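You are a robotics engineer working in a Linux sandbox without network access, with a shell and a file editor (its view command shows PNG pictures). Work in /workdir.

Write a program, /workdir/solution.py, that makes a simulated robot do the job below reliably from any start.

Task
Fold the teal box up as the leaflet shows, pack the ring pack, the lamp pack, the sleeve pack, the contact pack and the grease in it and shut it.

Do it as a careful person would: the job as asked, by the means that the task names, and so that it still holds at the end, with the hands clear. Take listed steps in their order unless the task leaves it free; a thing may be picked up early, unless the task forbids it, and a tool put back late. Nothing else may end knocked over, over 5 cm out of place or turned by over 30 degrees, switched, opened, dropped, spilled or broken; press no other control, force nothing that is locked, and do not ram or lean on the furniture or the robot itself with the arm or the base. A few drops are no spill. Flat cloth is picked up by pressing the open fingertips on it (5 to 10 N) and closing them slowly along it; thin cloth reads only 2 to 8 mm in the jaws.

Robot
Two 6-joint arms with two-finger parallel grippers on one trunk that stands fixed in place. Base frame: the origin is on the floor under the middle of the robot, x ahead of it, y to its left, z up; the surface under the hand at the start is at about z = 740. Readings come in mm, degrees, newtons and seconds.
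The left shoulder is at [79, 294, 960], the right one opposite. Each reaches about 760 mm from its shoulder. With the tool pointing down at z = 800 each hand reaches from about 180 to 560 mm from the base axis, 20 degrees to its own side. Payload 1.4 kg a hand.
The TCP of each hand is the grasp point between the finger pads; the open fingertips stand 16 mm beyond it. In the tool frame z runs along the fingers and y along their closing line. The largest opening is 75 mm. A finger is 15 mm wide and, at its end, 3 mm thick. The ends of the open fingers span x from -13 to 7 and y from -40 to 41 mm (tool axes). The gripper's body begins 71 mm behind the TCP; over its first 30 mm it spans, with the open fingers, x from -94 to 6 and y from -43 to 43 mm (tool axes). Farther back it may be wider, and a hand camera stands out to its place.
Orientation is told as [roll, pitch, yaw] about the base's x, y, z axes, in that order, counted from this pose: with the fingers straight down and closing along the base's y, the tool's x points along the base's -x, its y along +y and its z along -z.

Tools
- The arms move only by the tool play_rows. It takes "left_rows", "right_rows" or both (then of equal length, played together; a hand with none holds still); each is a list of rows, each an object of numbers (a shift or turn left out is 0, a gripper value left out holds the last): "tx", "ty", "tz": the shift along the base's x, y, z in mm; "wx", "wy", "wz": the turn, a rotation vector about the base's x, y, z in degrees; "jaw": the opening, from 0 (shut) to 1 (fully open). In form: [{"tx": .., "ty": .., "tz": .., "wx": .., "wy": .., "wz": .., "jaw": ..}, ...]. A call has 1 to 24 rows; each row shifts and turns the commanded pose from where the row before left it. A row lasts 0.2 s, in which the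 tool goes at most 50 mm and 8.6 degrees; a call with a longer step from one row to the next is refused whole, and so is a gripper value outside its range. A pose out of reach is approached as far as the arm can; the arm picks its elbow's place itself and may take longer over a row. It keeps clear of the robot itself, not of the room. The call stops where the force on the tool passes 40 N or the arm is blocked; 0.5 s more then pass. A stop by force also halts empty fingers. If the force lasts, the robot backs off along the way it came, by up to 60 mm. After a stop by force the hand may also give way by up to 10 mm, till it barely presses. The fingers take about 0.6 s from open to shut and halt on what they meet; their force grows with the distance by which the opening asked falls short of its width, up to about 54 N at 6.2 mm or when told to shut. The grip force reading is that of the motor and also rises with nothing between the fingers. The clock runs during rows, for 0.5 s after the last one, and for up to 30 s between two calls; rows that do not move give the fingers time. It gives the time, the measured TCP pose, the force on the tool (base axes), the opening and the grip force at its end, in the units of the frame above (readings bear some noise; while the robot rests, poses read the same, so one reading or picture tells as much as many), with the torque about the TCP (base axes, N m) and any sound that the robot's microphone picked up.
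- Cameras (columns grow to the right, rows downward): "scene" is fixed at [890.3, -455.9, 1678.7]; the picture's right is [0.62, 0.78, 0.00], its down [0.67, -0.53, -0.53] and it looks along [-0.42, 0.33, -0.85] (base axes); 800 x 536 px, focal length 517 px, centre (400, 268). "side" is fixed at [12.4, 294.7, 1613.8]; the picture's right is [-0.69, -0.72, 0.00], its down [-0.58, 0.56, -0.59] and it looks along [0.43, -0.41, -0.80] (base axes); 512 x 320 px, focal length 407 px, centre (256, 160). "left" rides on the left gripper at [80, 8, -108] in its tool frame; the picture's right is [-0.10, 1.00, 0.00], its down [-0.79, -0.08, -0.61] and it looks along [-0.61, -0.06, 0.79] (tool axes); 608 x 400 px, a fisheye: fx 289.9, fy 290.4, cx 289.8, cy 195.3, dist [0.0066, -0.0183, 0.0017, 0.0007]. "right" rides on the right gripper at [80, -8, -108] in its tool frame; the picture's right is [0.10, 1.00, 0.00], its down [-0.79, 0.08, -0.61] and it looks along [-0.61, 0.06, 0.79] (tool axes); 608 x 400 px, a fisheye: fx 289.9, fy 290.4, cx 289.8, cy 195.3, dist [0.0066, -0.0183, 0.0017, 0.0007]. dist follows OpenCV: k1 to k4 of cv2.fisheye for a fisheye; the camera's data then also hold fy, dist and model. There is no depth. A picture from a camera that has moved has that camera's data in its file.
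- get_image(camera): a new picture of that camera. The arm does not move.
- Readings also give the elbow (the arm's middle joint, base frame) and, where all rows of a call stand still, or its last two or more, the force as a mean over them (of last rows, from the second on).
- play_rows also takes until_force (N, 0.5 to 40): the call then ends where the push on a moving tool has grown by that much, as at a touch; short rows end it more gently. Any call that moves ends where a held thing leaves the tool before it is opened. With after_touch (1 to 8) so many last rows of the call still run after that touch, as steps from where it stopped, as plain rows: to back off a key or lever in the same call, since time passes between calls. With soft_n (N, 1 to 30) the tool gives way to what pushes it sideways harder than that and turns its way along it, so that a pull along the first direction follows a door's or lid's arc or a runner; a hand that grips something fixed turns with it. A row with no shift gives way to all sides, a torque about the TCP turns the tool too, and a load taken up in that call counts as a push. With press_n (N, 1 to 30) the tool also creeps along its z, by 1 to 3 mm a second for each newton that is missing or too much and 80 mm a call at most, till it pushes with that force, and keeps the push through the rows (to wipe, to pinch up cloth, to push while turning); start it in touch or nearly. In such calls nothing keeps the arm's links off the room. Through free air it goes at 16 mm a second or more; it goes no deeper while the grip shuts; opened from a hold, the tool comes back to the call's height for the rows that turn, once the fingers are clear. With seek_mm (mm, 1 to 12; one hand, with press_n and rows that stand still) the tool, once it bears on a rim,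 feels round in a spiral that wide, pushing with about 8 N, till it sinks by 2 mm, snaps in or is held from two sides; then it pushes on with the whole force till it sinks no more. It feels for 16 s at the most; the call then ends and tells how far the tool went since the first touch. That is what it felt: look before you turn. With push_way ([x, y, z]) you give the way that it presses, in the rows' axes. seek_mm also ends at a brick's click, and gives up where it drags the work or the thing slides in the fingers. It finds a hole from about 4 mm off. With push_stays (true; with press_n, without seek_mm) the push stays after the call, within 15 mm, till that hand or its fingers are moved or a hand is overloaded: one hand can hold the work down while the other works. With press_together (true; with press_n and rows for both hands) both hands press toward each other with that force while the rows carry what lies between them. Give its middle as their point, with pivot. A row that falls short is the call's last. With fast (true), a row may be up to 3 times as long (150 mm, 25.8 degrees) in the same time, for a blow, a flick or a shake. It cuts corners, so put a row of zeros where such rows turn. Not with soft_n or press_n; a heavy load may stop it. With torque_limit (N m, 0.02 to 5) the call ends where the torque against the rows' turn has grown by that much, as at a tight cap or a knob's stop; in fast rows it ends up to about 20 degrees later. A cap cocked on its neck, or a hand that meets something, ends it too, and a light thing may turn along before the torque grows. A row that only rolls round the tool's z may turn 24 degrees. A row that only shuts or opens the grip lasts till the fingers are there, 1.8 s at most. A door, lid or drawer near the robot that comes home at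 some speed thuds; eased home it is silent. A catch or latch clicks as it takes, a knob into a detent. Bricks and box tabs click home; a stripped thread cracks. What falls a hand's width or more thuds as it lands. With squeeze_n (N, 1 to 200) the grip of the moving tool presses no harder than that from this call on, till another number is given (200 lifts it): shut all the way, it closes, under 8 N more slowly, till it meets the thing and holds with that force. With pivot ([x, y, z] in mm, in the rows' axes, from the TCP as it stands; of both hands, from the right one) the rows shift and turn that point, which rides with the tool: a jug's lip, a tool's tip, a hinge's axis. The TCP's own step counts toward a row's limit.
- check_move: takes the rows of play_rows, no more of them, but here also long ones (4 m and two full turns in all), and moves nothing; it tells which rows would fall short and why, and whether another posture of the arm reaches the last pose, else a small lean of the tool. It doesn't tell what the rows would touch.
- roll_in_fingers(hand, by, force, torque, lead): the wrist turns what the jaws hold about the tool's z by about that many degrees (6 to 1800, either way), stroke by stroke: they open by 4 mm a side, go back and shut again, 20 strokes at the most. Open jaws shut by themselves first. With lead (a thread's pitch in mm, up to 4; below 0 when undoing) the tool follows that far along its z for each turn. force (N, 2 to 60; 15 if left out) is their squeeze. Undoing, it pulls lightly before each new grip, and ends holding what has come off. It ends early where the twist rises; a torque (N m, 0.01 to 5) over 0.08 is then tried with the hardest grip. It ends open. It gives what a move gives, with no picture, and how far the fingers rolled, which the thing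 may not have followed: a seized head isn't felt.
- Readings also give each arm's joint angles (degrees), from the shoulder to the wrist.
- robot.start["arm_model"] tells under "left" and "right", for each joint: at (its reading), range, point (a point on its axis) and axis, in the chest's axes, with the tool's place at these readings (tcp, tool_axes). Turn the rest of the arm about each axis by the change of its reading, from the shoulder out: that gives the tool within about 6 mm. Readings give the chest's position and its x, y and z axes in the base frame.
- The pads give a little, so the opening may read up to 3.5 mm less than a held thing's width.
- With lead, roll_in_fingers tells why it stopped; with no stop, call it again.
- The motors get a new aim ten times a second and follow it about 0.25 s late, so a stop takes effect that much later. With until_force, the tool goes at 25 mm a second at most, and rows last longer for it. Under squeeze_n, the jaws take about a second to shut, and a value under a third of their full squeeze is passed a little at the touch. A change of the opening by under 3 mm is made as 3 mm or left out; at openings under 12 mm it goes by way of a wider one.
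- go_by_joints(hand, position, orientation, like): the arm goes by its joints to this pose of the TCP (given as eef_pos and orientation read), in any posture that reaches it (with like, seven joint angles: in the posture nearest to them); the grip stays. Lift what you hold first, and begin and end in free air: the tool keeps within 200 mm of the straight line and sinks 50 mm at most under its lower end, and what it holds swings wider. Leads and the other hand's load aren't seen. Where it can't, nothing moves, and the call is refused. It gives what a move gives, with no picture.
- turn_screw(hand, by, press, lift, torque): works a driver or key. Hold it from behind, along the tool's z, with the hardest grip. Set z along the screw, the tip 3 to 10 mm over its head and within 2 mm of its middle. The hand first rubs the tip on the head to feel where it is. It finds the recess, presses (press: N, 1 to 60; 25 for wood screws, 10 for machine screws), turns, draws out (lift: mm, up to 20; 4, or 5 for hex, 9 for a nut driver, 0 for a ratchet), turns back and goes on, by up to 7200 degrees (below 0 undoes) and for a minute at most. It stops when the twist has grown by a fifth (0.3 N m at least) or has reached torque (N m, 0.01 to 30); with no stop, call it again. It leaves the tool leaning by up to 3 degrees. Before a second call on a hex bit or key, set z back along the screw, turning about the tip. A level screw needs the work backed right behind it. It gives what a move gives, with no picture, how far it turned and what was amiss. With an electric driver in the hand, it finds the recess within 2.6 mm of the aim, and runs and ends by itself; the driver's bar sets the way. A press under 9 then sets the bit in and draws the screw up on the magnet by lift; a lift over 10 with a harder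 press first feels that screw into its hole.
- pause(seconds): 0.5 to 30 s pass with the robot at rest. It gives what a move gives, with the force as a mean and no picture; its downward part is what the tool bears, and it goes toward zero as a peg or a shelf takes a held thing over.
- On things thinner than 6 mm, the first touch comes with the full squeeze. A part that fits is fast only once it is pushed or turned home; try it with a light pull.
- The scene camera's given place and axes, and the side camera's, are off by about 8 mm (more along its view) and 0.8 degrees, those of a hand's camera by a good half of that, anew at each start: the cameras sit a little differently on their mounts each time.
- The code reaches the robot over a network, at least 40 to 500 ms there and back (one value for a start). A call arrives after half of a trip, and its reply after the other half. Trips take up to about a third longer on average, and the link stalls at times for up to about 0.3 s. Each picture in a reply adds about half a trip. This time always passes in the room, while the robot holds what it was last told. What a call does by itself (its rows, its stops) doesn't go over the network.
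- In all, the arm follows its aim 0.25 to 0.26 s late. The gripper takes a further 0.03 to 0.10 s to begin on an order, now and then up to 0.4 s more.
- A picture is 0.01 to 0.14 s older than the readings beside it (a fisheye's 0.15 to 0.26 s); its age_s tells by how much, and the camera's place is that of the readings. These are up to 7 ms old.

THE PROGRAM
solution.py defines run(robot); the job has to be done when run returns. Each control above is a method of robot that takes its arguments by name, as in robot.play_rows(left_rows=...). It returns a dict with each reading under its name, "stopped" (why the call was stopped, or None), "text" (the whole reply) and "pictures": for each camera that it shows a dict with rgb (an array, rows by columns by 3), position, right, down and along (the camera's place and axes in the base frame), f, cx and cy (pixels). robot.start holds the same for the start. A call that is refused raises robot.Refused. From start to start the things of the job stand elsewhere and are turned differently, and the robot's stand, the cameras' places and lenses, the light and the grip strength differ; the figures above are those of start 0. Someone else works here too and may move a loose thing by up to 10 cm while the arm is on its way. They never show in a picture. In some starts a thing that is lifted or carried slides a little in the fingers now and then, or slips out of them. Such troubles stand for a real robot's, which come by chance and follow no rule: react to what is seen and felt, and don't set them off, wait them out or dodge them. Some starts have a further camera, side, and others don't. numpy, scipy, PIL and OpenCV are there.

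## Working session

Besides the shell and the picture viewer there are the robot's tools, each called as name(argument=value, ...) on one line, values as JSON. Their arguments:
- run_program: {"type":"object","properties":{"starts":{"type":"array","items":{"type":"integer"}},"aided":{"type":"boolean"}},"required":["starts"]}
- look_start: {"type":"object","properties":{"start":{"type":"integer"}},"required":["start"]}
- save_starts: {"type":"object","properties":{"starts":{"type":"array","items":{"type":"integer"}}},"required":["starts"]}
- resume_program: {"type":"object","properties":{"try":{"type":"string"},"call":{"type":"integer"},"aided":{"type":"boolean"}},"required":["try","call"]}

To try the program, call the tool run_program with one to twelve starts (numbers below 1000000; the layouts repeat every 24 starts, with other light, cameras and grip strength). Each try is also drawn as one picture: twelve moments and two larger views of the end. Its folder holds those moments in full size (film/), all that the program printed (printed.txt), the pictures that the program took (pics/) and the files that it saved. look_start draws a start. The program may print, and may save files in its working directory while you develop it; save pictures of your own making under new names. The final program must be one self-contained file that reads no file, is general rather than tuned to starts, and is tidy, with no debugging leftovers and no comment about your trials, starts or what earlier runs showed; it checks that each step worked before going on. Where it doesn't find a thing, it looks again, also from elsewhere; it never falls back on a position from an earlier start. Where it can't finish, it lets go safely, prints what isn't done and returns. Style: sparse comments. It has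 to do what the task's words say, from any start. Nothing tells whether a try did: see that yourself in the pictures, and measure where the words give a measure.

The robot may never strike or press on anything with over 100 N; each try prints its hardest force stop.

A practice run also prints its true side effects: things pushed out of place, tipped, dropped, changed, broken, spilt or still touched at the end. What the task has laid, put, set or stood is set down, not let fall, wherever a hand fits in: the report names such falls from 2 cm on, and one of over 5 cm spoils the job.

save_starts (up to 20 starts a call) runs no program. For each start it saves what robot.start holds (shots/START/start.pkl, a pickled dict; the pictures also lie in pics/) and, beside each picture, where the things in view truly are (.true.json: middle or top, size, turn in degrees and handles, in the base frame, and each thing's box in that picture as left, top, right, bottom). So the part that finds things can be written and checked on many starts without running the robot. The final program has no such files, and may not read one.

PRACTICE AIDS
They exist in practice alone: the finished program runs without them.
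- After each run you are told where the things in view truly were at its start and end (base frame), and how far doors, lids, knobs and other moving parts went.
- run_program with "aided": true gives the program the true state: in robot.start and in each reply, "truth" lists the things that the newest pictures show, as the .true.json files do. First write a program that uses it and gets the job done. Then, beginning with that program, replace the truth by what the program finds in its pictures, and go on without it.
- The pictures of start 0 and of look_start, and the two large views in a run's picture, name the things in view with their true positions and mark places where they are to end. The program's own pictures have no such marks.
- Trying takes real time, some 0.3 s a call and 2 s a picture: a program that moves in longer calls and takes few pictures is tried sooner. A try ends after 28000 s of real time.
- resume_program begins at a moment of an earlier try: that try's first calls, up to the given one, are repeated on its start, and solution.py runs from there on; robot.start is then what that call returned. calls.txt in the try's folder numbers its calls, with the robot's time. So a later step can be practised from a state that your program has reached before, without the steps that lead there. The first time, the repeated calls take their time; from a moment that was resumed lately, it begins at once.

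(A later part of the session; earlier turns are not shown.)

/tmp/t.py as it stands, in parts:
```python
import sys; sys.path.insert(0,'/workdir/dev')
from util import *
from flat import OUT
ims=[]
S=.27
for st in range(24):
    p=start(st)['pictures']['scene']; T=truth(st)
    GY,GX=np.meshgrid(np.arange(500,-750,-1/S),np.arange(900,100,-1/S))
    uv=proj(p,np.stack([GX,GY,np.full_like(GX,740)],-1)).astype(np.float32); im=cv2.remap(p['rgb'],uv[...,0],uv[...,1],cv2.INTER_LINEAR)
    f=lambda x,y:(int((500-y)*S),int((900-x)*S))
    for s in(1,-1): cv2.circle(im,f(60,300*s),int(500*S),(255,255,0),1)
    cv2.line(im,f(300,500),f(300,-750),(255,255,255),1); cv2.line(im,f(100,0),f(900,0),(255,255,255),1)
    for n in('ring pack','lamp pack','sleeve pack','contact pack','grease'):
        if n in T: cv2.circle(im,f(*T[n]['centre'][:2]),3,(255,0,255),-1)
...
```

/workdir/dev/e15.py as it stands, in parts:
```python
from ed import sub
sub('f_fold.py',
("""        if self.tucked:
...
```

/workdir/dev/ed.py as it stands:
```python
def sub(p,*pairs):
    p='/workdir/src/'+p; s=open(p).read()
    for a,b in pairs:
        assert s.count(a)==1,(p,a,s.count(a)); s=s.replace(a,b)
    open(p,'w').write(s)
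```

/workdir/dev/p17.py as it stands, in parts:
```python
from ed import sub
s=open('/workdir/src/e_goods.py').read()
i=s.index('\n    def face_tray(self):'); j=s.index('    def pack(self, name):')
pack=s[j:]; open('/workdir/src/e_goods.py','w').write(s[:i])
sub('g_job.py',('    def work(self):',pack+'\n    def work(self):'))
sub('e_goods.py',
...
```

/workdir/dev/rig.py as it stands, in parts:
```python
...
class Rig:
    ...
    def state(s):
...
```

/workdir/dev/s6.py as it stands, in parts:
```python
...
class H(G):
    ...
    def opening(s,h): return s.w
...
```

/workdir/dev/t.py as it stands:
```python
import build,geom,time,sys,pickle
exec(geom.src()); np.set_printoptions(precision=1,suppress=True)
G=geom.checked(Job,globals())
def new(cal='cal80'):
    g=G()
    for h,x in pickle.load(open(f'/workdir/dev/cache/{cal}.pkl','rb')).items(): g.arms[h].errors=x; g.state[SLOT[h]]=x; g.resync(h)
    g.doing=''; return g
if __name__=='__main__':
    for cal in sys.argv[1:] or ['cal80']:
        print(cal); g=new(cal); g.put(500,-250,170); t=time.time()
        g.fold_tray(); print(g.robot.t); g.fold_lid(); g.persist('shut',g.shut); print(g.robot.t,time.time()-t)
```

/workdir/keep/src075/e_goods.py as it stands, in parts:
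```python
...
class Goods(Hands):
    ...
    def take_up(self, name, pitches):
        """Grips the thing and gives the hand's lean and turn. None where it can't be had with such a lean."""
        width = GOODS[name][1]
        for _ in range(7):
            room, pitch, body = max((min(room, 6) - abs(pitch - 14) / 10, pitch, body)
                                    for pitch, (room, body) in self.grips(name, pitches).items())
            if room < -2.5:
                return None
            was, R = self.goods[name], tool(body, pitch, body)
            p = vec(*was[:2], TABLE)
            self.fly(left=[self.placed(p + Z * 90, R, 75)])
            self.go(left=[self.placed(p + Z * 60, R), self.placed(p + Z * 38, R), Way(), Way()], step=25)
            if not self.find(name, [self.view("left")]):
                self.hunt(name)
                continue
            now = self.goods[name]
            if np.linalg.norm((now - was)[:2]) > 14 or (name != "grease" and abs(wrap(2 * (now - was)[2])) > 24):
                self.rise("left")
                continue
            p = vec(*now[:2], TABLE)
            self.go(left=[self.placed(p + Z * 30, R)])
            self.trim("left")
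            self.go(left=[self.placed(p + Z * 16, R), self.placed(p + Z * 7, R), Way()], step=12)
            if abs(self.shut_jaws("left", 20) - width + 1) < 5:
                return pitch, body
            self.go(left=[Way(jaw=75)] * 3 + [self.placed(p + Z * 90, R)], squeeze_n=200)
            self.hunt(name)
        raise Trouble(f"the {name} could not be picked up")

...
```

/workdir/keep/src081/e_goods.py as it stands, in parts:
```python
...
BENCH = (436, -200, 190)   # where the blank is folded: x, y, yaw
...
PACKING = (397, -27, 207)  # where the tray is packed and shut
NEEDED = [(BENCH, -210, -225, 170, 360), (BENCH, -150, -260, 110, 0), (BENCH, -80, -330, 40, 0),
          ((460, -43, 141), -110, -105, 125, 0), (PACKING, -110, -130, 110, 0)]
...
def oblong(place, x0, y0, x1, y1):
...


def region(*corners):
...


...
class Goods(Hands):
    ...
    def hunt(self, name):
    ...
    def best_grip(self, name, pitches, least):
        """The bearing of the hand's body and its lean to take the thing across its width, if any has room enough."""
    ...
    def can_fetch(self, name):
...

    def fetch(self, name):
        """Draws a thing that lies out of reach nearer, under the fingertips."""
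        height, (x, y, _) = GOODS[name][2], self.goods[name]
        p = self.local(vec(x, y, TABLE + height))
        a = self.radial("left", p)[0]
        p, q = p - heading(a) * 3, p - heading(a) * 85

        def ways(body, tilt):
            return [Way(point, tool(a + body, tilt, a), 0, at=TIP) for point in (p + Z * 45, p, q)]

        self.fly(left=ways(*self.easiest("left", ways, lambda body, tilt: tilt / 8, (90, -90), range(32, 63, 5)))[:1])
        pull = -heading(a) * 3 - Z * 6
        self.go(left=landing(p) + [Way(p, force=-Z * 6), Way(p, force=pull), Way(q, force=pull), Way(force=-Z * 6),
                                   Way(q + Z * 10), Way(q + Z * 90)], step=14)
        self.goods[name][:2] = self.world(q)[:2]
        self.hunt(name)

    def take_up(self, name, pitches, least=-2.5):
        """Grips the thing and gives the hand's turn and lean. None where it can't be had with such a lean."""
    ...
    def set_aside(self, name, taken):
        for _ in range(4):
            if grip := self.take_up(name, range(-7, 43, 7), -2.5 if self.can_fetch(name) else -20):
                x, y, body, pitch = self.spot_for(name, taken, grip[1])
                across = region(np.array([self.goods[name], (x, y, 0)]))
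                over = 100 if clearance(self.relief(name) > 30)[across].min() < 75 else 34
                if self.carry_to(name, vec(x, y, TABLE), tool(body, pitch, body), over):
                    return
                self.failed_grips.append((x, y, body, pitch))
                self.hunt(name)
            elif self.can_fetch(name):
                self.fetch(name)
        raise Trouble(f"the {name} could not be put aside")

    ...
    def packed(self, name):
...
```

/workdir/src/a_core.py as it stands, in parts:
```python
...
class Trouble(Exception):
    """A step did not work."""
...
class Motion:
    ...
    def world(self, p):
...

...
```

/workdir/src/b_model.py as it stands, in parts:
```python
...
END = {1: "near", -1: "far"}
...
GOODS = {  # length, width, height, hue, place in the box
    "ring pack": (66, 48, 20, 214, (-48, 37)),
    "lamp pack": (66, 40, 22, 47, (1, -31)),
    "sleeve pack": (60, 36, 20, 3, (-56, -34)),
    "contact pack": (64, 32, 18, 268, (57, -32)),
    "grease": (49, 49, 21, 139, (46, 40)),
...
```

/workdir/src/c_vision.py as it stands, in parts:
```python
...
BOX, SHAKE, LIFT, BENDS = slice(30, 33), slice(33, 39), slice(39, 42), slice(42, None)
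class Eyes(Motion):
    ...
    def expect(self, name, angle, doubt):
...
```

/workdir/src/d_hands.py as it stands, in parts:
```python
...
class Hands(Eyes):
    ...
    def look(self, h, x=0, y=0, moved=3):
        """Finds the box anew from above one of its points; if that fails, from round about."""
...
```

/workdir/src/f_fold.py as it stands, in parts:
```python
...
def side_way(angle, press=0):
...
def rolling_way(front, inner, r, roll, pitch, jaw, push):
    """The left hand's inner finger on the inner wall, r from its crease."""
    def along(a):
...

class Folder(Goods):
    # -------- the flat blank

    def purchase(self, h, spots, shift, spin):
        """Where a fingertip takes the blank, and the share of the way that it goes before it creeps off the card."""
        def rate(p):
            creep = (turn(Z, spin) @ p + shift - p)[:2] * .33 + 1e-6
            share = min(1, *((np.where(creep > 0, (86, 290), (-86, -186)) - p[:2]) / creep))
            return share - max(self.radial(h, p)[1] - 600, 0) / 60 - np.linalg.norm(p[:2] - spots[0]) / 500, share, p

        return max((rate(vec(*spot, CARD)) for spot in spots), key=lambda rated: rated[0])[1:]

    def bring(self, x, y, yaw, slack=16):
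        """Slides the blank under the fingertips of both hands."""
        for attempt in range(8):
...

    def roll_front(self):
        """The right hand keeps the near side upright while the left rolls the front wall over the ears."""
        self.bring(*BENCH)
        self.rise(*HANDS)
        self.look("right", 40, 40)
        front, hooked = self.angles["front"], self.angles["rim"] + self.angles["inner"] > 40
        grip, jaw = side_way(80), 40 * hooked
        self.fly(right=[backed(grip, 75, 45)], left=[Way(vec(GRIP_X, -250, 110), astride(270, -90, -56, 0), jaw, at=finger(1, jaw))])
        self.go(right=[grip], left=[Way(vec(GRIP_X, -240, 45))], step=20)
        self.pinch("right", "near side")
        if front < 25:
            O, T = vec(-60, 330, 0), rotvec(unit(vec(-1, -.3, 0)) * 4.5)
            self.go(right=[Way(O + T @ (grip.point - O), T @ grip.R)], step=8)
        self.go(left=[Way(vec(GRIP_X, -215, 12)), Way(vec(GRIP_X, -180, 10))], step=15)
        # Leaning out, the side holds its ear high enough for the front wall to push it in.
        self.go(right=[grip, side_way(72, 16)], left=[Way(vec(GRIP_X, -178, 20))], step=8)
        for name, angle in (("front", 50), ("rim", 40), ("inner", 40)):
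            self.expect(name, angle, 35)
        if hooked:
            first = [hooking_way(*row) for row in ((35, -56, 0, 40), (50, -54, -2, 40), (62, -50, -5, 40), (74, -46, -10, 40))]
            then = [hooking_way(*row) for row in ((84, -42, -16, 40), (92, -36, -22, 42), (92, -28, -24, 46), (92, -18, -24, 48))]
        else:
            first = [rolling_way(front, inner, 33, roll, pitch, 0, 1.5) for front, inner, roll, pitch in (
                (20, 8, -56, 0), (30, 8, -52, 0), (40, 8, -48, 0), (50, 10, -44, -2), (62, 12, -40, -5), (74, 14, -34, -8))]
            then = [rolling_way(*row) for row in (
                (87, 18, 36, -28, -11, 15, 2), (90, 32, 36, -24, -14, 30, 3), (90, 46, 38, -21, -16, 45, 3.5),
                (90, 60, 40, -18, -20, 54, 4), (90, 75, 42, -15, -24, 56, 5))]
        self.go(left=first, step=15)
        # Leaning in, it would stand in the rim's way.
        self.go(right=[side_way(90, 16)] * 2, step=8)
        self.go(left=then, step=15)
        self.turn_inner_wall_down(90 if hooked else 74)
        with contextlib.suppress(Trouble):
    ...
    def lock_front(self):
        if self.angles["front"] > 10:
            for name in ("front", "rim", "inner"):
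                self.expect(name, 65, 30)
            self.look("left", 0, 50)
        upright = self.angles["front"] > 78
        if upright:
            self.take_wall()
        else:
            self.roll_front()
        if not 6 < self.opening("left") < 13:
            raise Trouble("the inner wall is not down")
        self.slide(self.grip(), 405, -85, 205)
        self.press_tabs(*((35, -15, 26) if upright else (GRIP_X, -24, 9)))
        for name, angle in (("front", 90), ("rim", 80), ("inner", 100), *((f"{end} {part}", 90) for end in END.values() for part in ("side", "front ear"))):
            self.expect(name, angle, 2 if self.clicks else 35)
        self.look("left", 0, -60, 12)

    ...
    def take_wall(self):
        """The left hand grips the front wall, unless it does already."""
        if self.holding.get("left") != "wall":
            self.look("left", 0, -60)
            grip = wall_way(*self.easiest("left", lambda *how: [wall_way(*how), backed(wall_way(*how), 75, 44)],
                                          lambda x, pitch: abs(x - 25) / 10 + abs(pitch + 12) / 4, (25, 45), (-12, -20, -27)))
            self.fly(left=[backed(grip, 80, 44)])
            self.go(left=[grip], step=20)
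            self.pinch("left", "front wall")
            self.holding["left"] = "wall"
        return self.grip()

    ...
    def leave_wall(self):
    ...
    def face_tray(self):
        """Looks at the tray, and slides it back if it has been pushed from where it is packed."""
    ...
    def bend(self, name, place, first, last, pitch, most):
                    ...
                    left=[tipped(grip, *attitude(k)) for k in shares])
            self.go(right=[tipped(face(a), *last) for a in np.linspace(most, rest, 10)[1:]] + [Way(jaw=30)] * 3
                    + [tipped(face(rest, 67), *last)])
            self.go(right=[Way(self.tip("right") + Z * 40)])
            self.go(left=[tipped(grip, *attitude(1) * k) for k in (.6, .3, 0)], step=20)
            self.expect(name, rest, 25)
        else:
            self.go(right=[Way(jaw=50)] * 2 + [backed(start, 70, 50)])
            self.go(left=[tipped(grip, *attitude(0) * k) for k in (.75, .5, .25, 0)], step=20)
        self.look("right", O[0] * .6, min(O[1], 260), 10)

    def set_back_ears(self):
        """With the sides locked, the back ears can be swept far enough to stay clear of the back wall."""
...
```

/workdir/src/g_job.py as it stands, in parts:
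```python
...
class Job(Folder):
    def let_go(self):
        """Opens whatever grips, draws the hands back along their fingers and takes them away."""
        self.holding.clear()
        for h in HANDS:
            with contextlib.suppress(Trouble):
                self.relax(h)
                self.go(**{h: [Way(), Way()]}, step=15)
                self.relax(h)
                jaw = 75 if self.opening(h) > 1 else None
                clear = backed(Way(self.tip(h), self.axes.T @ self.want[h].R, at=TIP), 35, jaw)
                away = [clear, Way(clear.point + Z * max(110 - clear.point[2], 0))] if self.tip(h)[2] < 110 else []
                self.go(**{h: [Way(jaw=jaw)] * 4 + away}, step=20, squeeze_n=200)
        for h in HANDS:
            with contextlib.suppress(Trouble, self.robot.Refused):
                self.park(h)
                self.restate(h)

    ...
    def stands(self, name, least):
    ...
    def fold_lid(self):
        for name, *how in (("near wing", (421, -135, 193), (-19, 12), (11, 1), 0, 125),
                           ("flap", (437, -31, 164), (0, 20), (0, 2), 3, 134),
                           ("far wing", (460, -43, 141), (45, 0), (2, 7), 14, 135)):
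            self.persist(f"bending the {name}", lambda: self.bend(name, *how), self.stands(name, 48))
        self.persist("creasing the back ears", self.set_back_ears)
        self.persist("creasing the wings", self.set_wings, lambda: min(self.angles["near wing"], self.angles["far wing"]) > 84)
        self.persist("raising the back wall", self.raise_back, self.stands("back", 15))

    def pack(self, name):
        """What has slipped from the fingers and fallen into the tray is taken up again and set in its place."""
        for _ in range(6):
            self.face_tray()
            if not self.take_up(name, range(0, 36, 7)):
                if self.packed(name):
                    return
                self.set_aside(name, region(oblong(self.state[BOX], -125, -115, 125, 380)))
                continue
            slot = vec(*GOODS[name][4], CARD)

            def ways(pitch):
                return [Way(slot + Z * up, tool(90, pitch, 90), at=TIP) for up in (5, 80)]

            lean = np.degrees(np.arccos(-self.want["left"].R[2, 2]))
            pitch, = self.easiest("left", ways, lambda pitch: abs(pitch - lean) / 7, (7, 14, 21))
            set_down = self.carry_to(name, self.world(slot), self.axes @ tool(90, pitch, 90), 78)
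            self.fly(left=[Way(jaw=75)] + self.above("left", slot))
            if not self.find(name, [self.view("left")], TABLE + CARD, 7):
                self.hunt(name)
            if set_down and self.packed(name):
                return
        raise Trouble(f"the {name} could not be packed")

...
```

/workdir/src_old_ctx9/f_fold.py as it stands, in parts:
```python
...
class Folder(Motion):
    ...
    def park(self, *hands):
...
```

```bash
cd /workdir; cat > dev/p18.py <<'E'
from ed import sub
sub('g_job.py',
("jaw = 75 if self.opening(h) > 1 else None","jaw = 75 if self.opening(h) > 1 else 14"),
("self.stands(name, 48))","self.stands(name, 48), 4)"),
("""        for _ in range(6):
            self.face_tray()""","""        for _ in range(7):
            self.face_tray()"""),
("""                self.set_aside(name, region(oblong(self.state[BOX], -125, -115, 125, 380)))
""","""                if self.can_fetch(name) and not self.best_grip(name, ANY_LEAN, -2.5):
                    self.fetch(name)
                else:
                    self.set_aside(name, region(oblong(self.state[BOX], -125, -115, 125, 380)))
"""))
sub('e_goods.py',
("""NEEDED = [""","""ANY_LEAN = range(-7, 43, 7)
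NEEDED = ["""),
("self.take_up(name, range(-7, 43, 7), -2.5","self.take_up(name, ANY_LEAN, -2.5"),
('"""Draws a thing that lies out of reach nearer, under the fingertips."""','"""Draws a thing that lies out of reach nearer, under the fingertips. It may push others along."""'),
("""        self.goods[name][:2] = self.world(q)[:2]
        self.hunt(name)
""","""        self.goods[name][:2] = end = self.world(q)[:2]
        for other in GOODS:
            if np.linalg.norm(self.goods[other][:2] - end) < 110 and not self.packed(other):
                self.hunt(other)
"""))
sub('f_fold.py',
("""class Folder(Goods):
    # -------- the flat blank
""","""class Folder(Goods):
    def __init__(self, robot):
        super().__init__(robot)
        self.doubled = self.tucked = False

    # -------- the flat blank
"""),
("""    def roll_front(self):
        \"\"\"The right hand keeps the near side upright while the left rolls the front wall over the ears.\"\"\"
        self.bring(*BENCH)
""","""    def expect_front(self, *angles, doubt=35):
        for name, angle in zip(("front", "rim", "inner"), angles):
            self.expect(name, angle, doubt)

    def roll_front(self):
        \"\"\"The right hand keeps the near side upright while the left rolls the front wall over the ears.\"\"\"
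        def rolling(front, inner, r, *rest):
            ahead = max(bent + 4 - inner, 0)
            return rolling_way(front, inner + ahead, r - ahead * .4, *rest)

        self.bring(*BENCH)
"""),
("""        front, hooked = self.angles["front"], self.angles["rim"] + self.angles["inner"] > 40
        grip, jaw = side_way(80), 40 * hooked
""","""        front, bent = self.angles["front"], self.angles["rim"] + self.angles["inner"]
        hooked = bent > 46
        grip, jaw = side_way(80), 40 * hooked
"""),
("""        for name, angle in (("front", 50), ("rim", 40), ("inner", 40)):
            self.expect(name, angle, 35)
        if hooked:""","""        self.expect_front(50, 40, 40)
        for end in END.values():
            self.expect(end + " front ear", 78, 9)
        if hooked:"""),
("first = [rolling_way(front, inner, 33,","first = [rolling(front, inner, 33,"),
("then = [rolling_way(*row) for row in (","then = [rolling(*row) for row in ("),
("""        if self.angles["front"] > 10:
            for name in ("front", "rim", "inner"):
                self.expect(name, 65, 30)
            self.look("left", 0, 50)
        upright = self.angles["front"] > 78
        if upright:
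            self.take_wall()
        else:
            self.roll_front()
        if not 6 < self.opening("left") < 13:
            raise Trouble("the inner wall is not down")
""","""        \"\"\"The front wall stays up only once it has been doubled; else it springs half open.\"\"\"
        upright, self.doubled = self.doubled and self.angles["front"] > 78, False
        if upright:
            self.take_wall()
        else:
            if self.angles["front"] > 65:
                self.expect_front(48, 45, 10, doubt=20)
                self.look("left", 0, -20)
            self.roll_front()
        if not 6 < self.opening("left") < 13:
            raise Trouble("the inner wall is not down")
        self.doubled = True
        self.expect_front(70, 65, 60)
"""),
("""        for name, angle in (("front", 90), ("rim", 80), ("inner", 100), *((f"{end} {part}", 90) for end in END.values() for part in ("side", "front ear"))):
            self.expect(name, angle, 2 if self.clicks else 35)
""","""        doubt = 2 if self.clicks else 35
        self.expect_front(90, 80, 100, doubt=doubt)
        for end, part in itertools.product(END.values(), (" side", " front ear")):
            self.expect(end + part, 90, doubt)
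"""),
("""        if self.holding.get("left") != "wall":""","""        if self.holding.get("left") != "wall" or self.opening("left") < 3:"""),
("""for k in (.75, .5, .25, 0)], step=20)
""","""for k in (.75, .5, .25, 0)], step=20)
            self.park("right")
            self.leave_wall()
"""))
E
cd dev && python3 p18.py && cd ..
cd dev && timeout 900 python3 t.py cal80 2>&1 | tail -30
```

```text
cal80
  raising the near side/bring:1142 body 6 ltable
  raising the far side/crack:1176 body 1 rtable
  folding the far front ear/hold:733 body 3 rRBe
  rolling the front wall over/rise:741 body 2 rRBe
  rolling the front wall over/turn_inner_wall_down:1329 body 5 lI
  rolling the front wall over/turn_inner_wall_down:1340 body 1 lI
  rolling the front wall over/turn_inner_wall_down:1343 body 2 lI
  rolling the front wall over/press_tabs:1351 body 1 lI
  rolling the front wall over/press_tabs:1351 body -19 ltable
  rolling the front wall over/press_tabs:1351 body -34 ltable
  rolling the front wall over/press_tabs:1351 body -34 ltable
  rolling the front wall over/press_tabs:1352 body -34 ltable
  rolling the front wall over/press_tabs:1353 room 2l-j4 body -4 ltable
303.4000000000001
  bending the far wing/rise:741 room -1l-span 
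  creasing the back ears/rise:741 room -1l-span 
  creasing the back ears/sweep:1260 body 3 rRw
  creasing the back ears/sweep:1262 body 4 rRw
  creasing the wings/hold:733 body 1 lR
  creasing the wings/rise:741 body 1 lRFe
646.1000000000003 9.048213243484497
```

```bash
cd /workdir; rm -rf keep/src082; cp -r src keep/src082; python3 dev/build.py "FAULTS={338:['mid'],341:['mid'],344:['early'],349:['spring']}" LIMIT=100; tail -2 solution.py
```

```text
import sys; sys.path.insert(0,'/workdir/dev'); import build; Job=build.logged(Job,globals(),**{'FAULTS': {338: ['mid'], 341: ['mid'], 344: ['early'], 349: ['spring']}, 'LIMIT': 100})
```

run_program(starts=[345,347,359,356,336,338,339,341,344,348,349,354], aided=true)

```text
start 345: the program ran to its end; ended at 768 s after 396 calls; force stops 0; side effects: none; picture: runs/082_start345/film.png
truly, at the start (base frame, mm): teal box middle [460.0, -162.0, 741.0], turned 168.0 degrees; ring pack middle [521.0, 155.0, 750.0], turned 33.0 degrees; teal box inside top [459.0, -164.0, 743.0], turned 168.0 degrees; lamp pack middle [466.0, 255.0, 751.0], turned -99.0 degrees; sleeve pack middle [315.0, 63.0, 750.0], turned -1.0 degrees; contact pack middle [351.0, 165.0, 749.0], turned -94.0 degrees; grease middle [385.0, 310.0, 750.0], turned 112.0 degrees; teal box right side middle [334.0, -136.0, 741.0], turned to 0.0 degrees (shut 90.0, open 0.0); teal box right front ear middle [357.0, -26.0, 741.0], turned to -0.0 degrees (shut 90.0, open 0.0); teal box right back ear middle [312.0, -246.0, 741.0], turned to 0.0 degrees (shut 90.0, open 0.0); teal box front wall middle [483.0, -51.0, 741.0], turned to -0.0 degrees (shut 90.0, open 0.0); teal box wall top middle [489.0, -22.0, 741.0], turned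 to -0.0 degrees (shut 90.0, open 0.0); teal box inner wall middle [495.0, 7.0, 741.0], turned to -0.0 degrees (shut 90.0, open 0.0); teal box back wall middle [437.0, -273.0, 741.0], turned to -0.0 degrees (shut 90.0, open 0.0); teal box right lid wing middle [299.0, -358.0, 741.0], turned to 0.0 degrees (shut 90.0, open 0.0); teal box left side middle [585.0, -188.0, 741.0], turned to 0.0 degrees (shut 90.0, open 0.0)
truly, at the end (base frame, mm): teal box middle [414.0, -23.0, 741.0], turned -150.0 degrees; ring pack middle [473.0, -28.0, 753.0], turned -59.0 degrees; teal box inside top [415.0, -24.0, 743.0], turned -150.0 degrees; lamp pack middle [395.0, 7.0, 754.0], turned 121.0 degrees; sleeve pack middle [445.0, 34.0, 753.0], turned -58.0 degrees; contact pack middle [346.0, -20.0, 752.0], turned 121.0 degrees; grease middle [395.0, -82.0, 754.0], turned 132.0 degrees; green patch plug middle [369.0, 404.0, 745.0], turned -78.0 degrees; green patch lead middle [252.0, 438.0, 743.0]; green patch plug middle [346.0, 516.0, 745.0], turned -78.0 degrees; teal box wall top middle [372.0, 49.0, 795.0], turned to 80.2 degrees (shut 90.0, open 0.0); teal box left front ear middle [435.0, 86.0, 768.0], turned to 89.6 degrees (shut 90.0, open 0.0); teal box front wall middle [371.0, 52.0, 768.0], turned to 89.6 degrees (shut 90.0, open 0.0); teal box inner wall middle [374.0, 46.0, 770.0], turned to 98.9 degrees (shut 90.0, open 0.0); teal box lid flap middle [377.0, 42.0, 770.0], turned to 86.9 degrees (shut 90.0, open 0.0); blue patch plug middle [339.0, 561.0, 746.0], turned -78.0 degrees
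truly, parts that move: teal box right side turns from 90 (shut) to 0 (open) degrees: 0 at the start, 0 to 146.8 on the way, 89.7 at the end; teal box right front ear turns from 90 (shut) to 0 (open) degrees: -0 at the start, -25 to 139.7 on the way, 89.6 at the end; teal box right back ear turns from 90 (shut) to 0 (open) degrees: 0 at the start, -23.9 to 172 on the way, 94 at the end; teal box front wall turns from 90 (shut) to 0 (open) degrees: -0 at the start, -0.9 to 90.5 on the way, 89.6 at the end; teal box wall top turns from 90 (shut) to 0 (open) degrees: -0 at the start, -0.1 to 98.1 on the way, 80.2 at the end; teal box inner wall turns from 90 (shut) to 0 (open) degrees: -0 at the start, -0 to 109.8 on the way, 98.9 at the end; teal box back wall turns from 90 (shut) to 0 (open) degrees: -0 at the start, -2.7 to 89.7 on the way, 89.6 at the end; teal box right lid wing turns from 90 (shut) to 0 (open) degrees: 0 at the start, 0 to 172 on the way, 96.8 at the end

start 347: the program ran to its end; ended at 772 s after 430 calls; force stops 0; side effects: none; picture: runs/082_start347/film.png
truly, at the start (base frame, mm): teal box middle [504.0, -308.0, 741.0], turned -163.0 degrees; ring pack middle [553.0, -11.0, 750.0], turned -147.0 degrees; teal box inside top [504.0, -310.0, 743.0], turned -163.0 degrees; lamp pack middle [378.0, -38.0, 751.0], turned 123.0 degrees; sleeve pack middle [326.0, -107.0, 750.0], turned 137.0 degrees; contact pack middle [335.0, 88.0, 749.0], turned 24.0 degrees; grease middle [475.0, 40.0, 750.0], turned 5.0 degrees; teal box right front ear middle [348.0, -237.0, 741.0], turned to -0.0 degrees (shut 90.0, open 0.0); teal box right side middle [381.0, -345.0, 741.0], turned to 0.0 degrees (shut 90.0, open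 0.0); teal box front wall middle [471.0, -200.0, 741.0], turned to -0.0 degrees (shut 90.0, open 0.0); teal box wall top middle [462.0, -171.0, 741.0], turned to -0.0 degrees (shut 90.0, open 0.0); teal box inner wall middle [453.0, -143.0, 741.0], turned to -0.0 degrees (shut 90.0, open 0.0); green patch lead middle [287.0, 261.0, 743.0]; teal box right back ear middle [414.0, -453.0, 741.0], turned to 0.0 degrees (shut 90.0, open 0.0); green patch plug middle [405.0, 227.0, 745.0], turned -78.0 degrees; teal box back wall middle [536.0, -416.0, 741.0], turned to -0.0 degrees (shut 90.0, open 0.0)
truly, at the end (base frame, mm): teal box middle [407.0, -32.0, 741.0], turned -151.0 degrees; ring pack middle [475.0, -41.0, 753.0], turned 120.0 degrees; teal box inside top [408.0, -34.0, 743.0], turned -151.0 degrees; lamp pack middle [392.0, -2.0, 754.0], turned 120.0 degrees; sleeve pack middle [442.0, 29.0, 753.0], turned 120.0 degrees; contact pack middle [342.0, -29.0, 752.0], turned -61.0 degrees; grease middle [390.0, -90.0, 754.0], turned 148.0 degrees; green patch plug middle [382.0, 339.0, 745.0], turned -78.0 degrees; green patch lead middle [287.0, 261.0, 743.0]; blue patch plug middle [374.0, 384.0, 746.0], turned -78.0 degrees; green patch plug middle [405.0, 227.0, 745.0], turned -78.0 degrees; blue patch lead middle [255.0, 418.0, 743.0]; blue patch plug middle [351.0, 496.0, 746.0], turned -78.0 degrees; teal box left front ear middle [430.0, 76.0, 768.0], turned to 89.6 degrees (shut 90.0, open 0.0); teal box wall top middle [367.0, 40.0, 795.0], turned to 84.1 degrees (shut 90.0, open 0.0); teal box front wall middle [365.0, 43.0, 768.0], turned to 89.5 degrees (shut 90.0, open 0.0)
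truly, parts that move: teal box right front ear turns from 90 (shut) to 0 (open) degrees: -0 at the start, -28.6 to 137.9 on the way, 89.6 at the end; teal box right side turns from 90 (shut) to 0 (open) degrees: 0 at the start, -0.2 to 148.4 on the way, 89.7 at the end; teal box front wall turns from 90 (shut) to 0 (open) degrees: -0 at the start, -0.1 to 90.5 on the way, 89.5 at the end; teal box wall top turns from 90 (shut) to 0 (open) degrees: -0 at the start, -0.2 to 97.3 on the way, 84.1 at the end; teal box inner wall turns from 90 (shut) to 0 (open) degrees: -0 at the start, -0.3 to 109.8 on the way, 95 at the end; teal box right back ear turns from 90 (shut) to 0 (open) degrees: 0 at the start, -28.1 to 172 on the way, 93.8 at the end; teal box back wall turns from 90 (shut) to 0 (open) degrees: -0 at the start, -2.7 to 89.6 on the way, 89.5 at the end; teal box right lid wing turns from 90 (shut) to 0 (open) degrees: 0 at the start, 0 to 172 on the way, 97.8 at the end

start 359: the program ran to its end; ended at 708 s after 387 calls; force stops 0; side effects: none; picture: runs/082_start359/film.png
truly, at the start (base frame, mm): teal box middle [524.0, -259.0, 741.0], turned -159.0 degrees; ring pack middle [572.0, 129.0, 750.0], turned -44.0 degrees; teal box inside top [524.0, -260.0, 743.0], turned -159.0 degrees; lamp pack middle [429.0, 34.0, 751.0], turned -78.0 degrees; sleeve pack middle [474.0, 209.0, 750.0], turned -60.0 degrees; contact pack middle [358.0, 97.0, 749.0], turned -143.0 degrees; grease middle [261.0, 178.0, 750.0], turned -34.0 degrees; blue patch plug middle [351.0, 567.0, 746.0], turned -78.0 degrees; blue patch plug middle [374.0, 455.0, 746.0], turned -78.0 degrees; purple patch plug middle [341.0, 611.0, 746.0],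 turned -78.0 degrees; blue patch lead middle [255.0, 489.0, 743.0]; teal box right front ear middle [364.0, -200.0, 741.0], turned to -0.0 degrees (shut 90.0, open 0.0); green patch plug middle [382.0, 410.0, 745.0], turned -78.0 degrees; teal box inner wall middle [462.0, -98.0, 741.0], turned to -0.0 degrees (shut 90.0, open 0.0); teal box wall top middle [472.0, -125.0, 741.0], turned to -0.0 degrees (shut 90.0, open 0.0); teal box front wall middle [483.0, -153.0, 741.0], turned to -0.0 degrees (shut 90.0, open 0.0)
truly, at the end (base frame, mm): teal box middle [411.0, -25.0, 741.0], turned -151.0 degrees; ring pack middle [474.0, -34.0, 753.0], turned -61.0 degrees; teal box inside top [412.0, -26.0, 743.0], turned -151.0 degrees; lamp pack middle [393.0, 5.0, 754.0], turned -60.0 degrees; sleeve pack middle [445.0, 32.0, 753.0], turned -61.0 degrees; contact pack middle [345.0, -23.0, 752.0], turned 119.0 degrees; grease middle [391.0, -81.0, 754.0], turned -15.0 degrees; green patch plug middle [405.0, 298.0, 745.0], turned -78.0 degrees; green patch lead middle [287.0, 332.0, 743.0]; green patch plug middle [382.0, 410.0, 745.0], turned -78.0 degrees; blue patch plug middle [374.0, 455.0, 746.0], turned -78.0 degrees; blue patch lead middle [255.0, 489.0, 743.0]; teal box wall top middle [371.0, 49.0, 795.0], turned to 83.0 degrees (shut 90.0, open 0.0); teal box left front ear middle [434.0, 83.0, 768.0], turned to 89.6 degrees (shut 90.0, open 0.0); teal box front wall middle [369.0, 51.0, 768.0], turned to 89.5 degrees (shut 90.0, open 0.0); teal box inner wall middle [373.0, 45.0, 769.0], turned to 96.1 degrees (shut 90.0, open 0.0)
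truly, parts that move: teal box right front ear turns from 90 (shut) to 0 (open) degrees: -0 at the start, -29 to 137.8 on the way, 89.6 at the end; teal box inner wall turns from 90 (shut) to 0 (open) degrees: -0 at the start, -0 to 109.5 on the way, 96.1 at the end; teal box wall top turns from 90 (shut) to 0 (open) degrees: -0 at the start, -0.2 to 97.5 on the way, 83 at the end; teal box front wall turns from 90 (shut) to 0 (open) degrees: -0 at the start, -0 to 90.5 on the way, 89.5 at the end; teal box right side turns from 90 (shut) to 0 (open) degrees: 0 at the start, -0.1 to 148.6 on the way, 89.6 at the end; teal box right back ear turns from 90 (shut) to 0 (open) degrees: 0 at the start, -28.3 to 172 on the way, 94 at the end; teal box right lid wing turns from 90 (shut) to 0 (open) degrees: 0 at the start, 0 to 172 on the way, 97.9 at the end; teal box back wall turns from 90 (shut) to 0 (open) degrees: -0 at the start, -3 to 89 on the way, 88.9 at the end

start 356: the program ran to its end; ended at 795 s after 427 calls; force stops 0; side effects: none; picture: runs/082_start356/film.png
truly, at the start (base frame, mm): teal box middle [555.0, -210.0, 741.0], turned 158.0 degrees; ring pack middle [700.0, 116.0, 750.0], turned 114.0 degrees; teal box inside top [554.0, -211.0, 743.0], turned 158.0 degrees; lamp pack middle [499.0, 70.0, 751.0], turned -112.0 degrees; sleeve pack middle [434.0, 150.0, 750.0], turned -106.0 degrees; contact pack middle [321.0, 166.0, 749.0], turned -148.0 degrees; grease middle [360.0, -12.0, 750.0], turned 25.0 degrees; teal box right side middle [436.0, -161.0, 741.0], turned to 0.0 degrees (shut 90.0, open 0.0); teal box right back ear middle [394.0, -266.0, 741.0], turned to 0.0 degrees (shut 90.0, open 0.0);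 teal box right front ear middle [479.0, -57.0, 741.0], turned to -0.0 degrees (shut 90.0, open 0.0); green patch lead middle [323.0, 297.0, 743.0]; green patch plug middle [440.0, 263.0, 745.0], turned -78.0 degrees; teal box right lid wing middle [361.0, -373.0, 741.0], turned to 0.0 degrees (shut 90.0, open 0.0); teal box back wall middle [512.0, -315.0, 741.0], turned to -0.0 degrees (shut 90.0, open 0.0); teal box front wall middle [597.0, -105.0, 741.0], turned to -0.0 degrees (shut 90.0, open 0.0); green patch plug middle [417.0, 374.0, 745.0], turned -78.0 degrees
truly, at the end (base frame, mm): teal box middle [415.0, -26.0, 741.0], turned -150.0 degrees; ring pack middle [476.0, -32.0, 753.0], turned 121.0 degrees; teal box inside top [416.0, -27.0, 743.0], turned -150.0 degrees; lamp pack middle [397.0, 1.0, 754.0], turned -60.0 degrees; sleeve pack middle [446.0, 34.0, 753.0], turned 122.0 degrees; contact pack middle [347.0, -24.0, 752.0], turned 121.0 degrees; grease middle [398.0, -87.0, 754.0], turned 113.0 degrees; green patch lead middle [323.0, 297.0, 743.0]; green patch plug middle [440.0, 263.0, 745.0], turned -78.0 degrees; green patch plug middle [417.0, 374.0, 745.0], turned -78.0 degrees; blue patch plug middle [410.0, 420.0, 746.0], turned -78.0 degrees; blue patch lead middle [290.0, 453.0, 743.0]; teal box wall top middle [373.0, 46.0, 795.0], turned to 86.9 degrees (shut 90.0, open 0.0); teal box front wall middle [371.0, 49.0, 768.0], turned to 89.5 degrees (shut 90.0, open 0.0); blue patch plug middle [387.0, 531.0, 746.0], turned -78.0 degrees; teal box inner wall middle [375.0, 43.0, 769.0], turned to 92.3 degrees (shut 90.0, open 0.0)
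truly, parts that move: teal box right side turns from 90 (shut) to 0 (open) degrees: 0 at the start, 0 to 148.1 on the way, 89.7 at the end; teal box right back ear turns from 90 (shut) to 0 (open) degrees: 0 at the start, -27.3 to 172 on the way, 93.6 at the end; teal box right front ear turns from 90 (shut) to 0 (open) degrees: -0 at the start, -27.9 to 137.9 on the way, 89.6 at the end; teal box right lid wing turns from 90 (shut) to 0 (open) degrees: 0 at the start, 0 to 166.3 on the way, 92.2 at the end; teal box back wall turns from 90 (shut) to 0 (open) degrees: -0 at the start, -6.3 to 89.8 on the way, 89.8 at the end; teal box front wall turns from 90 (shut) to 0 (open) degrees: -0 at the start, -0 to 90.5 on the way, 89.5 at the end; teal box lid turns from 90 (shut) to 0 (open) degrees: 0 at the start, -2.5 to 93.6 on the way, 93.6 at the end; teal box lid flap turns from 90 (shut) to 0 (open) degrees: 0 at the start, 0 to 132.9 on the way, 86.2 at the end

start 336: the program ran to its end; ended at 774 s after 410 calls; force stops 0; side effects: none; picture: runs/082_start336/film.png
truly, at the start (base frame, mm): teal box middle [464.0, -137.0, 741.0], turned -149.0 degrees; ring pack middle [296.0, 226.0, 750.0], turned 136.0 degrees; teal box inside top [465.0, -139.0, 743.0], turned -149.0 degrees; lamp pack middle [571.0, 108.0, 751.0], turned -140.0 degrees; sleeve pack middle [414.0, 221.0, 750.0], turned -38.0 degrees; contact pack middle [291.0, 35.0, 749.0], turned 37.0 degrees; grease middle [317.0, 124.0, 750.0], turned 35.0 degrees; teal box right front ear middle [297.0, -107.0, 741.0], turned to -0.0 degrees (shut 90.0, open 0.0); teal box front wall middle [406.0, -40.0, 741.0], turned to -0.0 degrees (shut 90.0, open 0.0);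 teal box wall top middle [391.0, -15.0, 741.0], turned to -0.0 degrees (shut 90.0, open 0.0); teal box inner wall middle [376.0, 10.0, 741.0], turned to -0.0 degrees (shut 90.0, open 0.0); teal box right side middle [355.0, -204.0, 741.0], turned to 0.0 degrees (shut 90.0, open 0.0); teal box left front ear middle [516.0, 25.0, 741.0], turned to -0.0 degrees (shut 90.0, open 0.0); teal box right back ear middle [413.0, -300.0, 741.0], turned to 0.0 degrees (shut 90.0, open 0.0); teal box back wall middle [523.0, -234.0, 741.0], turned to -0.0 degrees (shut 90.0, open 0.0); teal box left side middle [574.0, -71.0, 741.0], turned to 0.0 degrees (shut 90.0, open 0.0)
truly, at the end (base frame, mm): teal box middle [403.0, -20.0, 741.0], turned -151.0 degrees; ring pack middle [462.0, -27.0, 753.0], turned 121.0 degrees; teal box inside top [404.0, -22.0, 743.0], turned -151.0 degrees; lamp pack middle [388.0, 3.0, 754.0], turned 119.0 degrees; sleeve pack middle [435.0, 36.0, 753.0], turned -61.0 degrees; contact pack middle [336.0, -19.0, 752.0], turned -61.0 degrees; grease middle [383.0, -78.0, 754.0], turned -162.0 degrees; green patch plug middle [369.0, 333.0, 745.0], turned -78.0 degrees; green patch lead middle [252.0, 367.0, 743.0]; green patch plug middle [346.0, 445.0, 745.0], turned -78.0 degrees; blue patch plug middle [339.0, 490.0, 746.0], turned -78.0 degrees; teal box wall top middle [362.0, 53.0, 795.0], turned to 81.5 degrees (shut 90.0, open 0.0); teal box left front ear middle [426.0, 88.0, 768.0], turned to 89.6 degrees (shut 90.0, open 0.0); teal box front wall middle [361.0, 56.0, 768.0], turned to 89.5 degrees (shut 90.0, open 0.0); teal box inner wall middle [364.0, 49.0, 769.0], turned to 97.7 degrees (shut 90.0, open 0.0); teal box lid flap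 middle [366.0, 46.0, 772.0], turned to 87.7 degrees (shut 90.0, open 0.0)
truly, parts that move: teal box right front ear turns from 90 (shut) to 0 (open) degrees: -0 at the start, -22.5 to 140.4 on the way, 89.6 at the end; teal box front wall turns from 90 (shut) to 0 (open) degrees: -0 at the start, -0.3 to 90.5 on the way, 89.5 at the end; teal box wall top turns from 90 (shut) to 0 (open) degrees: -0 at the start, -0.4 to 97.8 on the way, 81.5 at the end; teal box inner wall turns from 90 (shut) to 0 (open) degrees: -0 at the start, -0.2 to 110 on the way, 97.7 at the end; teal box right side turns from 90 (shut) to 0 (open) degrees: 0 at the start, 0 to 145.8 on the way, 89.6 at the end; teal box left front ear turns from 90 (shut) to 0 (open) degrees: -0 at the start, -2.9 to 120.4 on the way, 89.6 at the end; teal box right back ear turns from 90 (shut) to 0 (open) degrees: 0 at the start, -20.9 to 172 on the way, 93.7 at the end; teal box back wall turns from 90 (shut) to 0 (open) degrees: -0 at the start, -6.5 to 90.6 on the way, 87.9 at the end

start 338: the program ran to its end; ended at 802 s after 404 calls; force stops 0; side effects: none; picture: runs/082_start338/film.png
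truly, at the start (base frame, mm): teal box middle [539.0, -172.0, 741.0], turned 171.0 degrees; ring pack middle [562.0, 236.0, 750.0], turned 49.0 degrees; teal box inside top [539.0, -174.0, 743.0], turned 171.0 degrees; lamp pack middle [428.0, 111.0, 751.0], turned -44.0 degrees; sleeve pack middle [427.0, 240.0, 750.0], turned -106.0 degrees; contact pack middle [286.0, 232.0, 749.0], turned 74.0 degrees; grease middle [324.0, 144.0, 750.0], turned -110.0 degrees; teal box right front ear middle [431.0, -40.0, 741.0], turned to -0.0 degrees (shut 90.0, open 0.0); teal box right side middle [413.0, -151.0, 741.0], turned to 0.0 degrees (shut 90.0, open 0.0); teal box right back ear middle [395.0, -263.0, 741.0], turned to 0.0 degrees (shut 90.0, open 0.0); teal box front wall middle [557.0, -60.0, 741.0], turned to -0.0 degrees (shut 90.0, open 0.0); teal box wall top middle [562.0, -31.0, 741.0], turned to -0.0 degrees (shut 90.0, open 0.0); teal box inner wall middle [567.0, -2.0, 741.0], turned to -0.0 degrees (shut 90.0, open 0.0); green patch lead middle [287.0, 403.0, 743.0]; green patch plug middle [405.0, 369.0, 745.0], turned -78.0 degrees; teal box back wall middle [521.0, -284.0, 741.0], turned to -0.0 degrees (shut 90.0, open 0.0)
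truly, at the end (base frame, mm): teal box middle [400.0, -24.0, 741.0], turned -151.0 degrees; ring pack middle [459.0, -30.0, 753.0], turned -61.0 degrees; lamp pack middle [382.0, 4.0, 754.0], turned -61.0 degrees; sleeve pack middle [431.0, 35.0, 753.0], turned 120.0 degrees; contact pack middle [332.0, -18.0, 752.0], turned -61.0 degrees; grease middle [381.0, -81.0, 754.0], turned -50.0 degrees; green patch plug middle [405.0, 369.0, 745.0], turned -78.0 degrees; green patch lead middle [287.0, 403.0, 743.0]; green patch plug middle [382.0, 480.0, 745.0], turned -78.0 degrees; teal box wall top middle [359.0, 49.0, 795.0], turned to 85.7 degrees (shut 90.0, open 0.0); teal box left front ear middle [423.0, 84.0, 768.0], turned to 89.6 degrees (shut 90.0, open 0.0); teal box front wall middle [358.0, 52.0, 768.0], turned to 89.5 degrees (shut 90.0, open 0.0); teal box inner wall middle [361.0, 46.0, 769.0], turned to 93.5 degrees (shut 90.0, open 0.0); teal box lid flap middle [363.0, 42.0, 771.0], turned to 87.4 degrees (shut 90.0, open 0.0); teal box right back ear middle [375.0, -131.0, 768.0], turned to 92.7 degrees (shut 90.0, open 0.0); teal box left side middle [489.0, 25.0, 768.0], turned to 89.7 degrees (shut 90.0, open 0.0)
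truly, parts that move: teal box right front ear turns from 90 (shut) to 0 (open) degrees: -0 at the start, -24.8 to 138.9 on the way, 89.6 at the end; teal box right side turns from 90 (shut) to 0 (open) degrees: 0 at the start, -0.3 to 147.1 on the way, 89.7 at the end; teal box right back ear turns from 90 (shut) to 0 (open) degrees: 0 at the start, -24.5 to 172 on the way, 92.7 at the end; teal box front wall turns from 90 (shut) to 0 (open) degrees: -0 at the start, -0 to 90.5 on the way, 89.5 at the end; teal box wall top turns from 90 (shut) to 0 (open) degrees: -0 at the start, -0.2 to 96.5 on the way, 85.7 at the end; teal box inner wall turns from 90 (shut) to 0 (open) degrees: -0 at the start, -0.1 to 109.5 on the way, 93.5 at the end; teal box back wall turns from 90 (shut) to 0 (open) degrees: -0 at the start, -6.7 to 90.6 on the way, 90.6 at the end; teal box right lid wing turns from 90 (shut) to 0 (open) degrees: 0 at the start, 0 to 172 on the way, 98.5 at the end

start 339: the program ran to its end; ended at 771 s after 396 calls; force stops 0; side effects: none; picture: runs/082_start339/film.png
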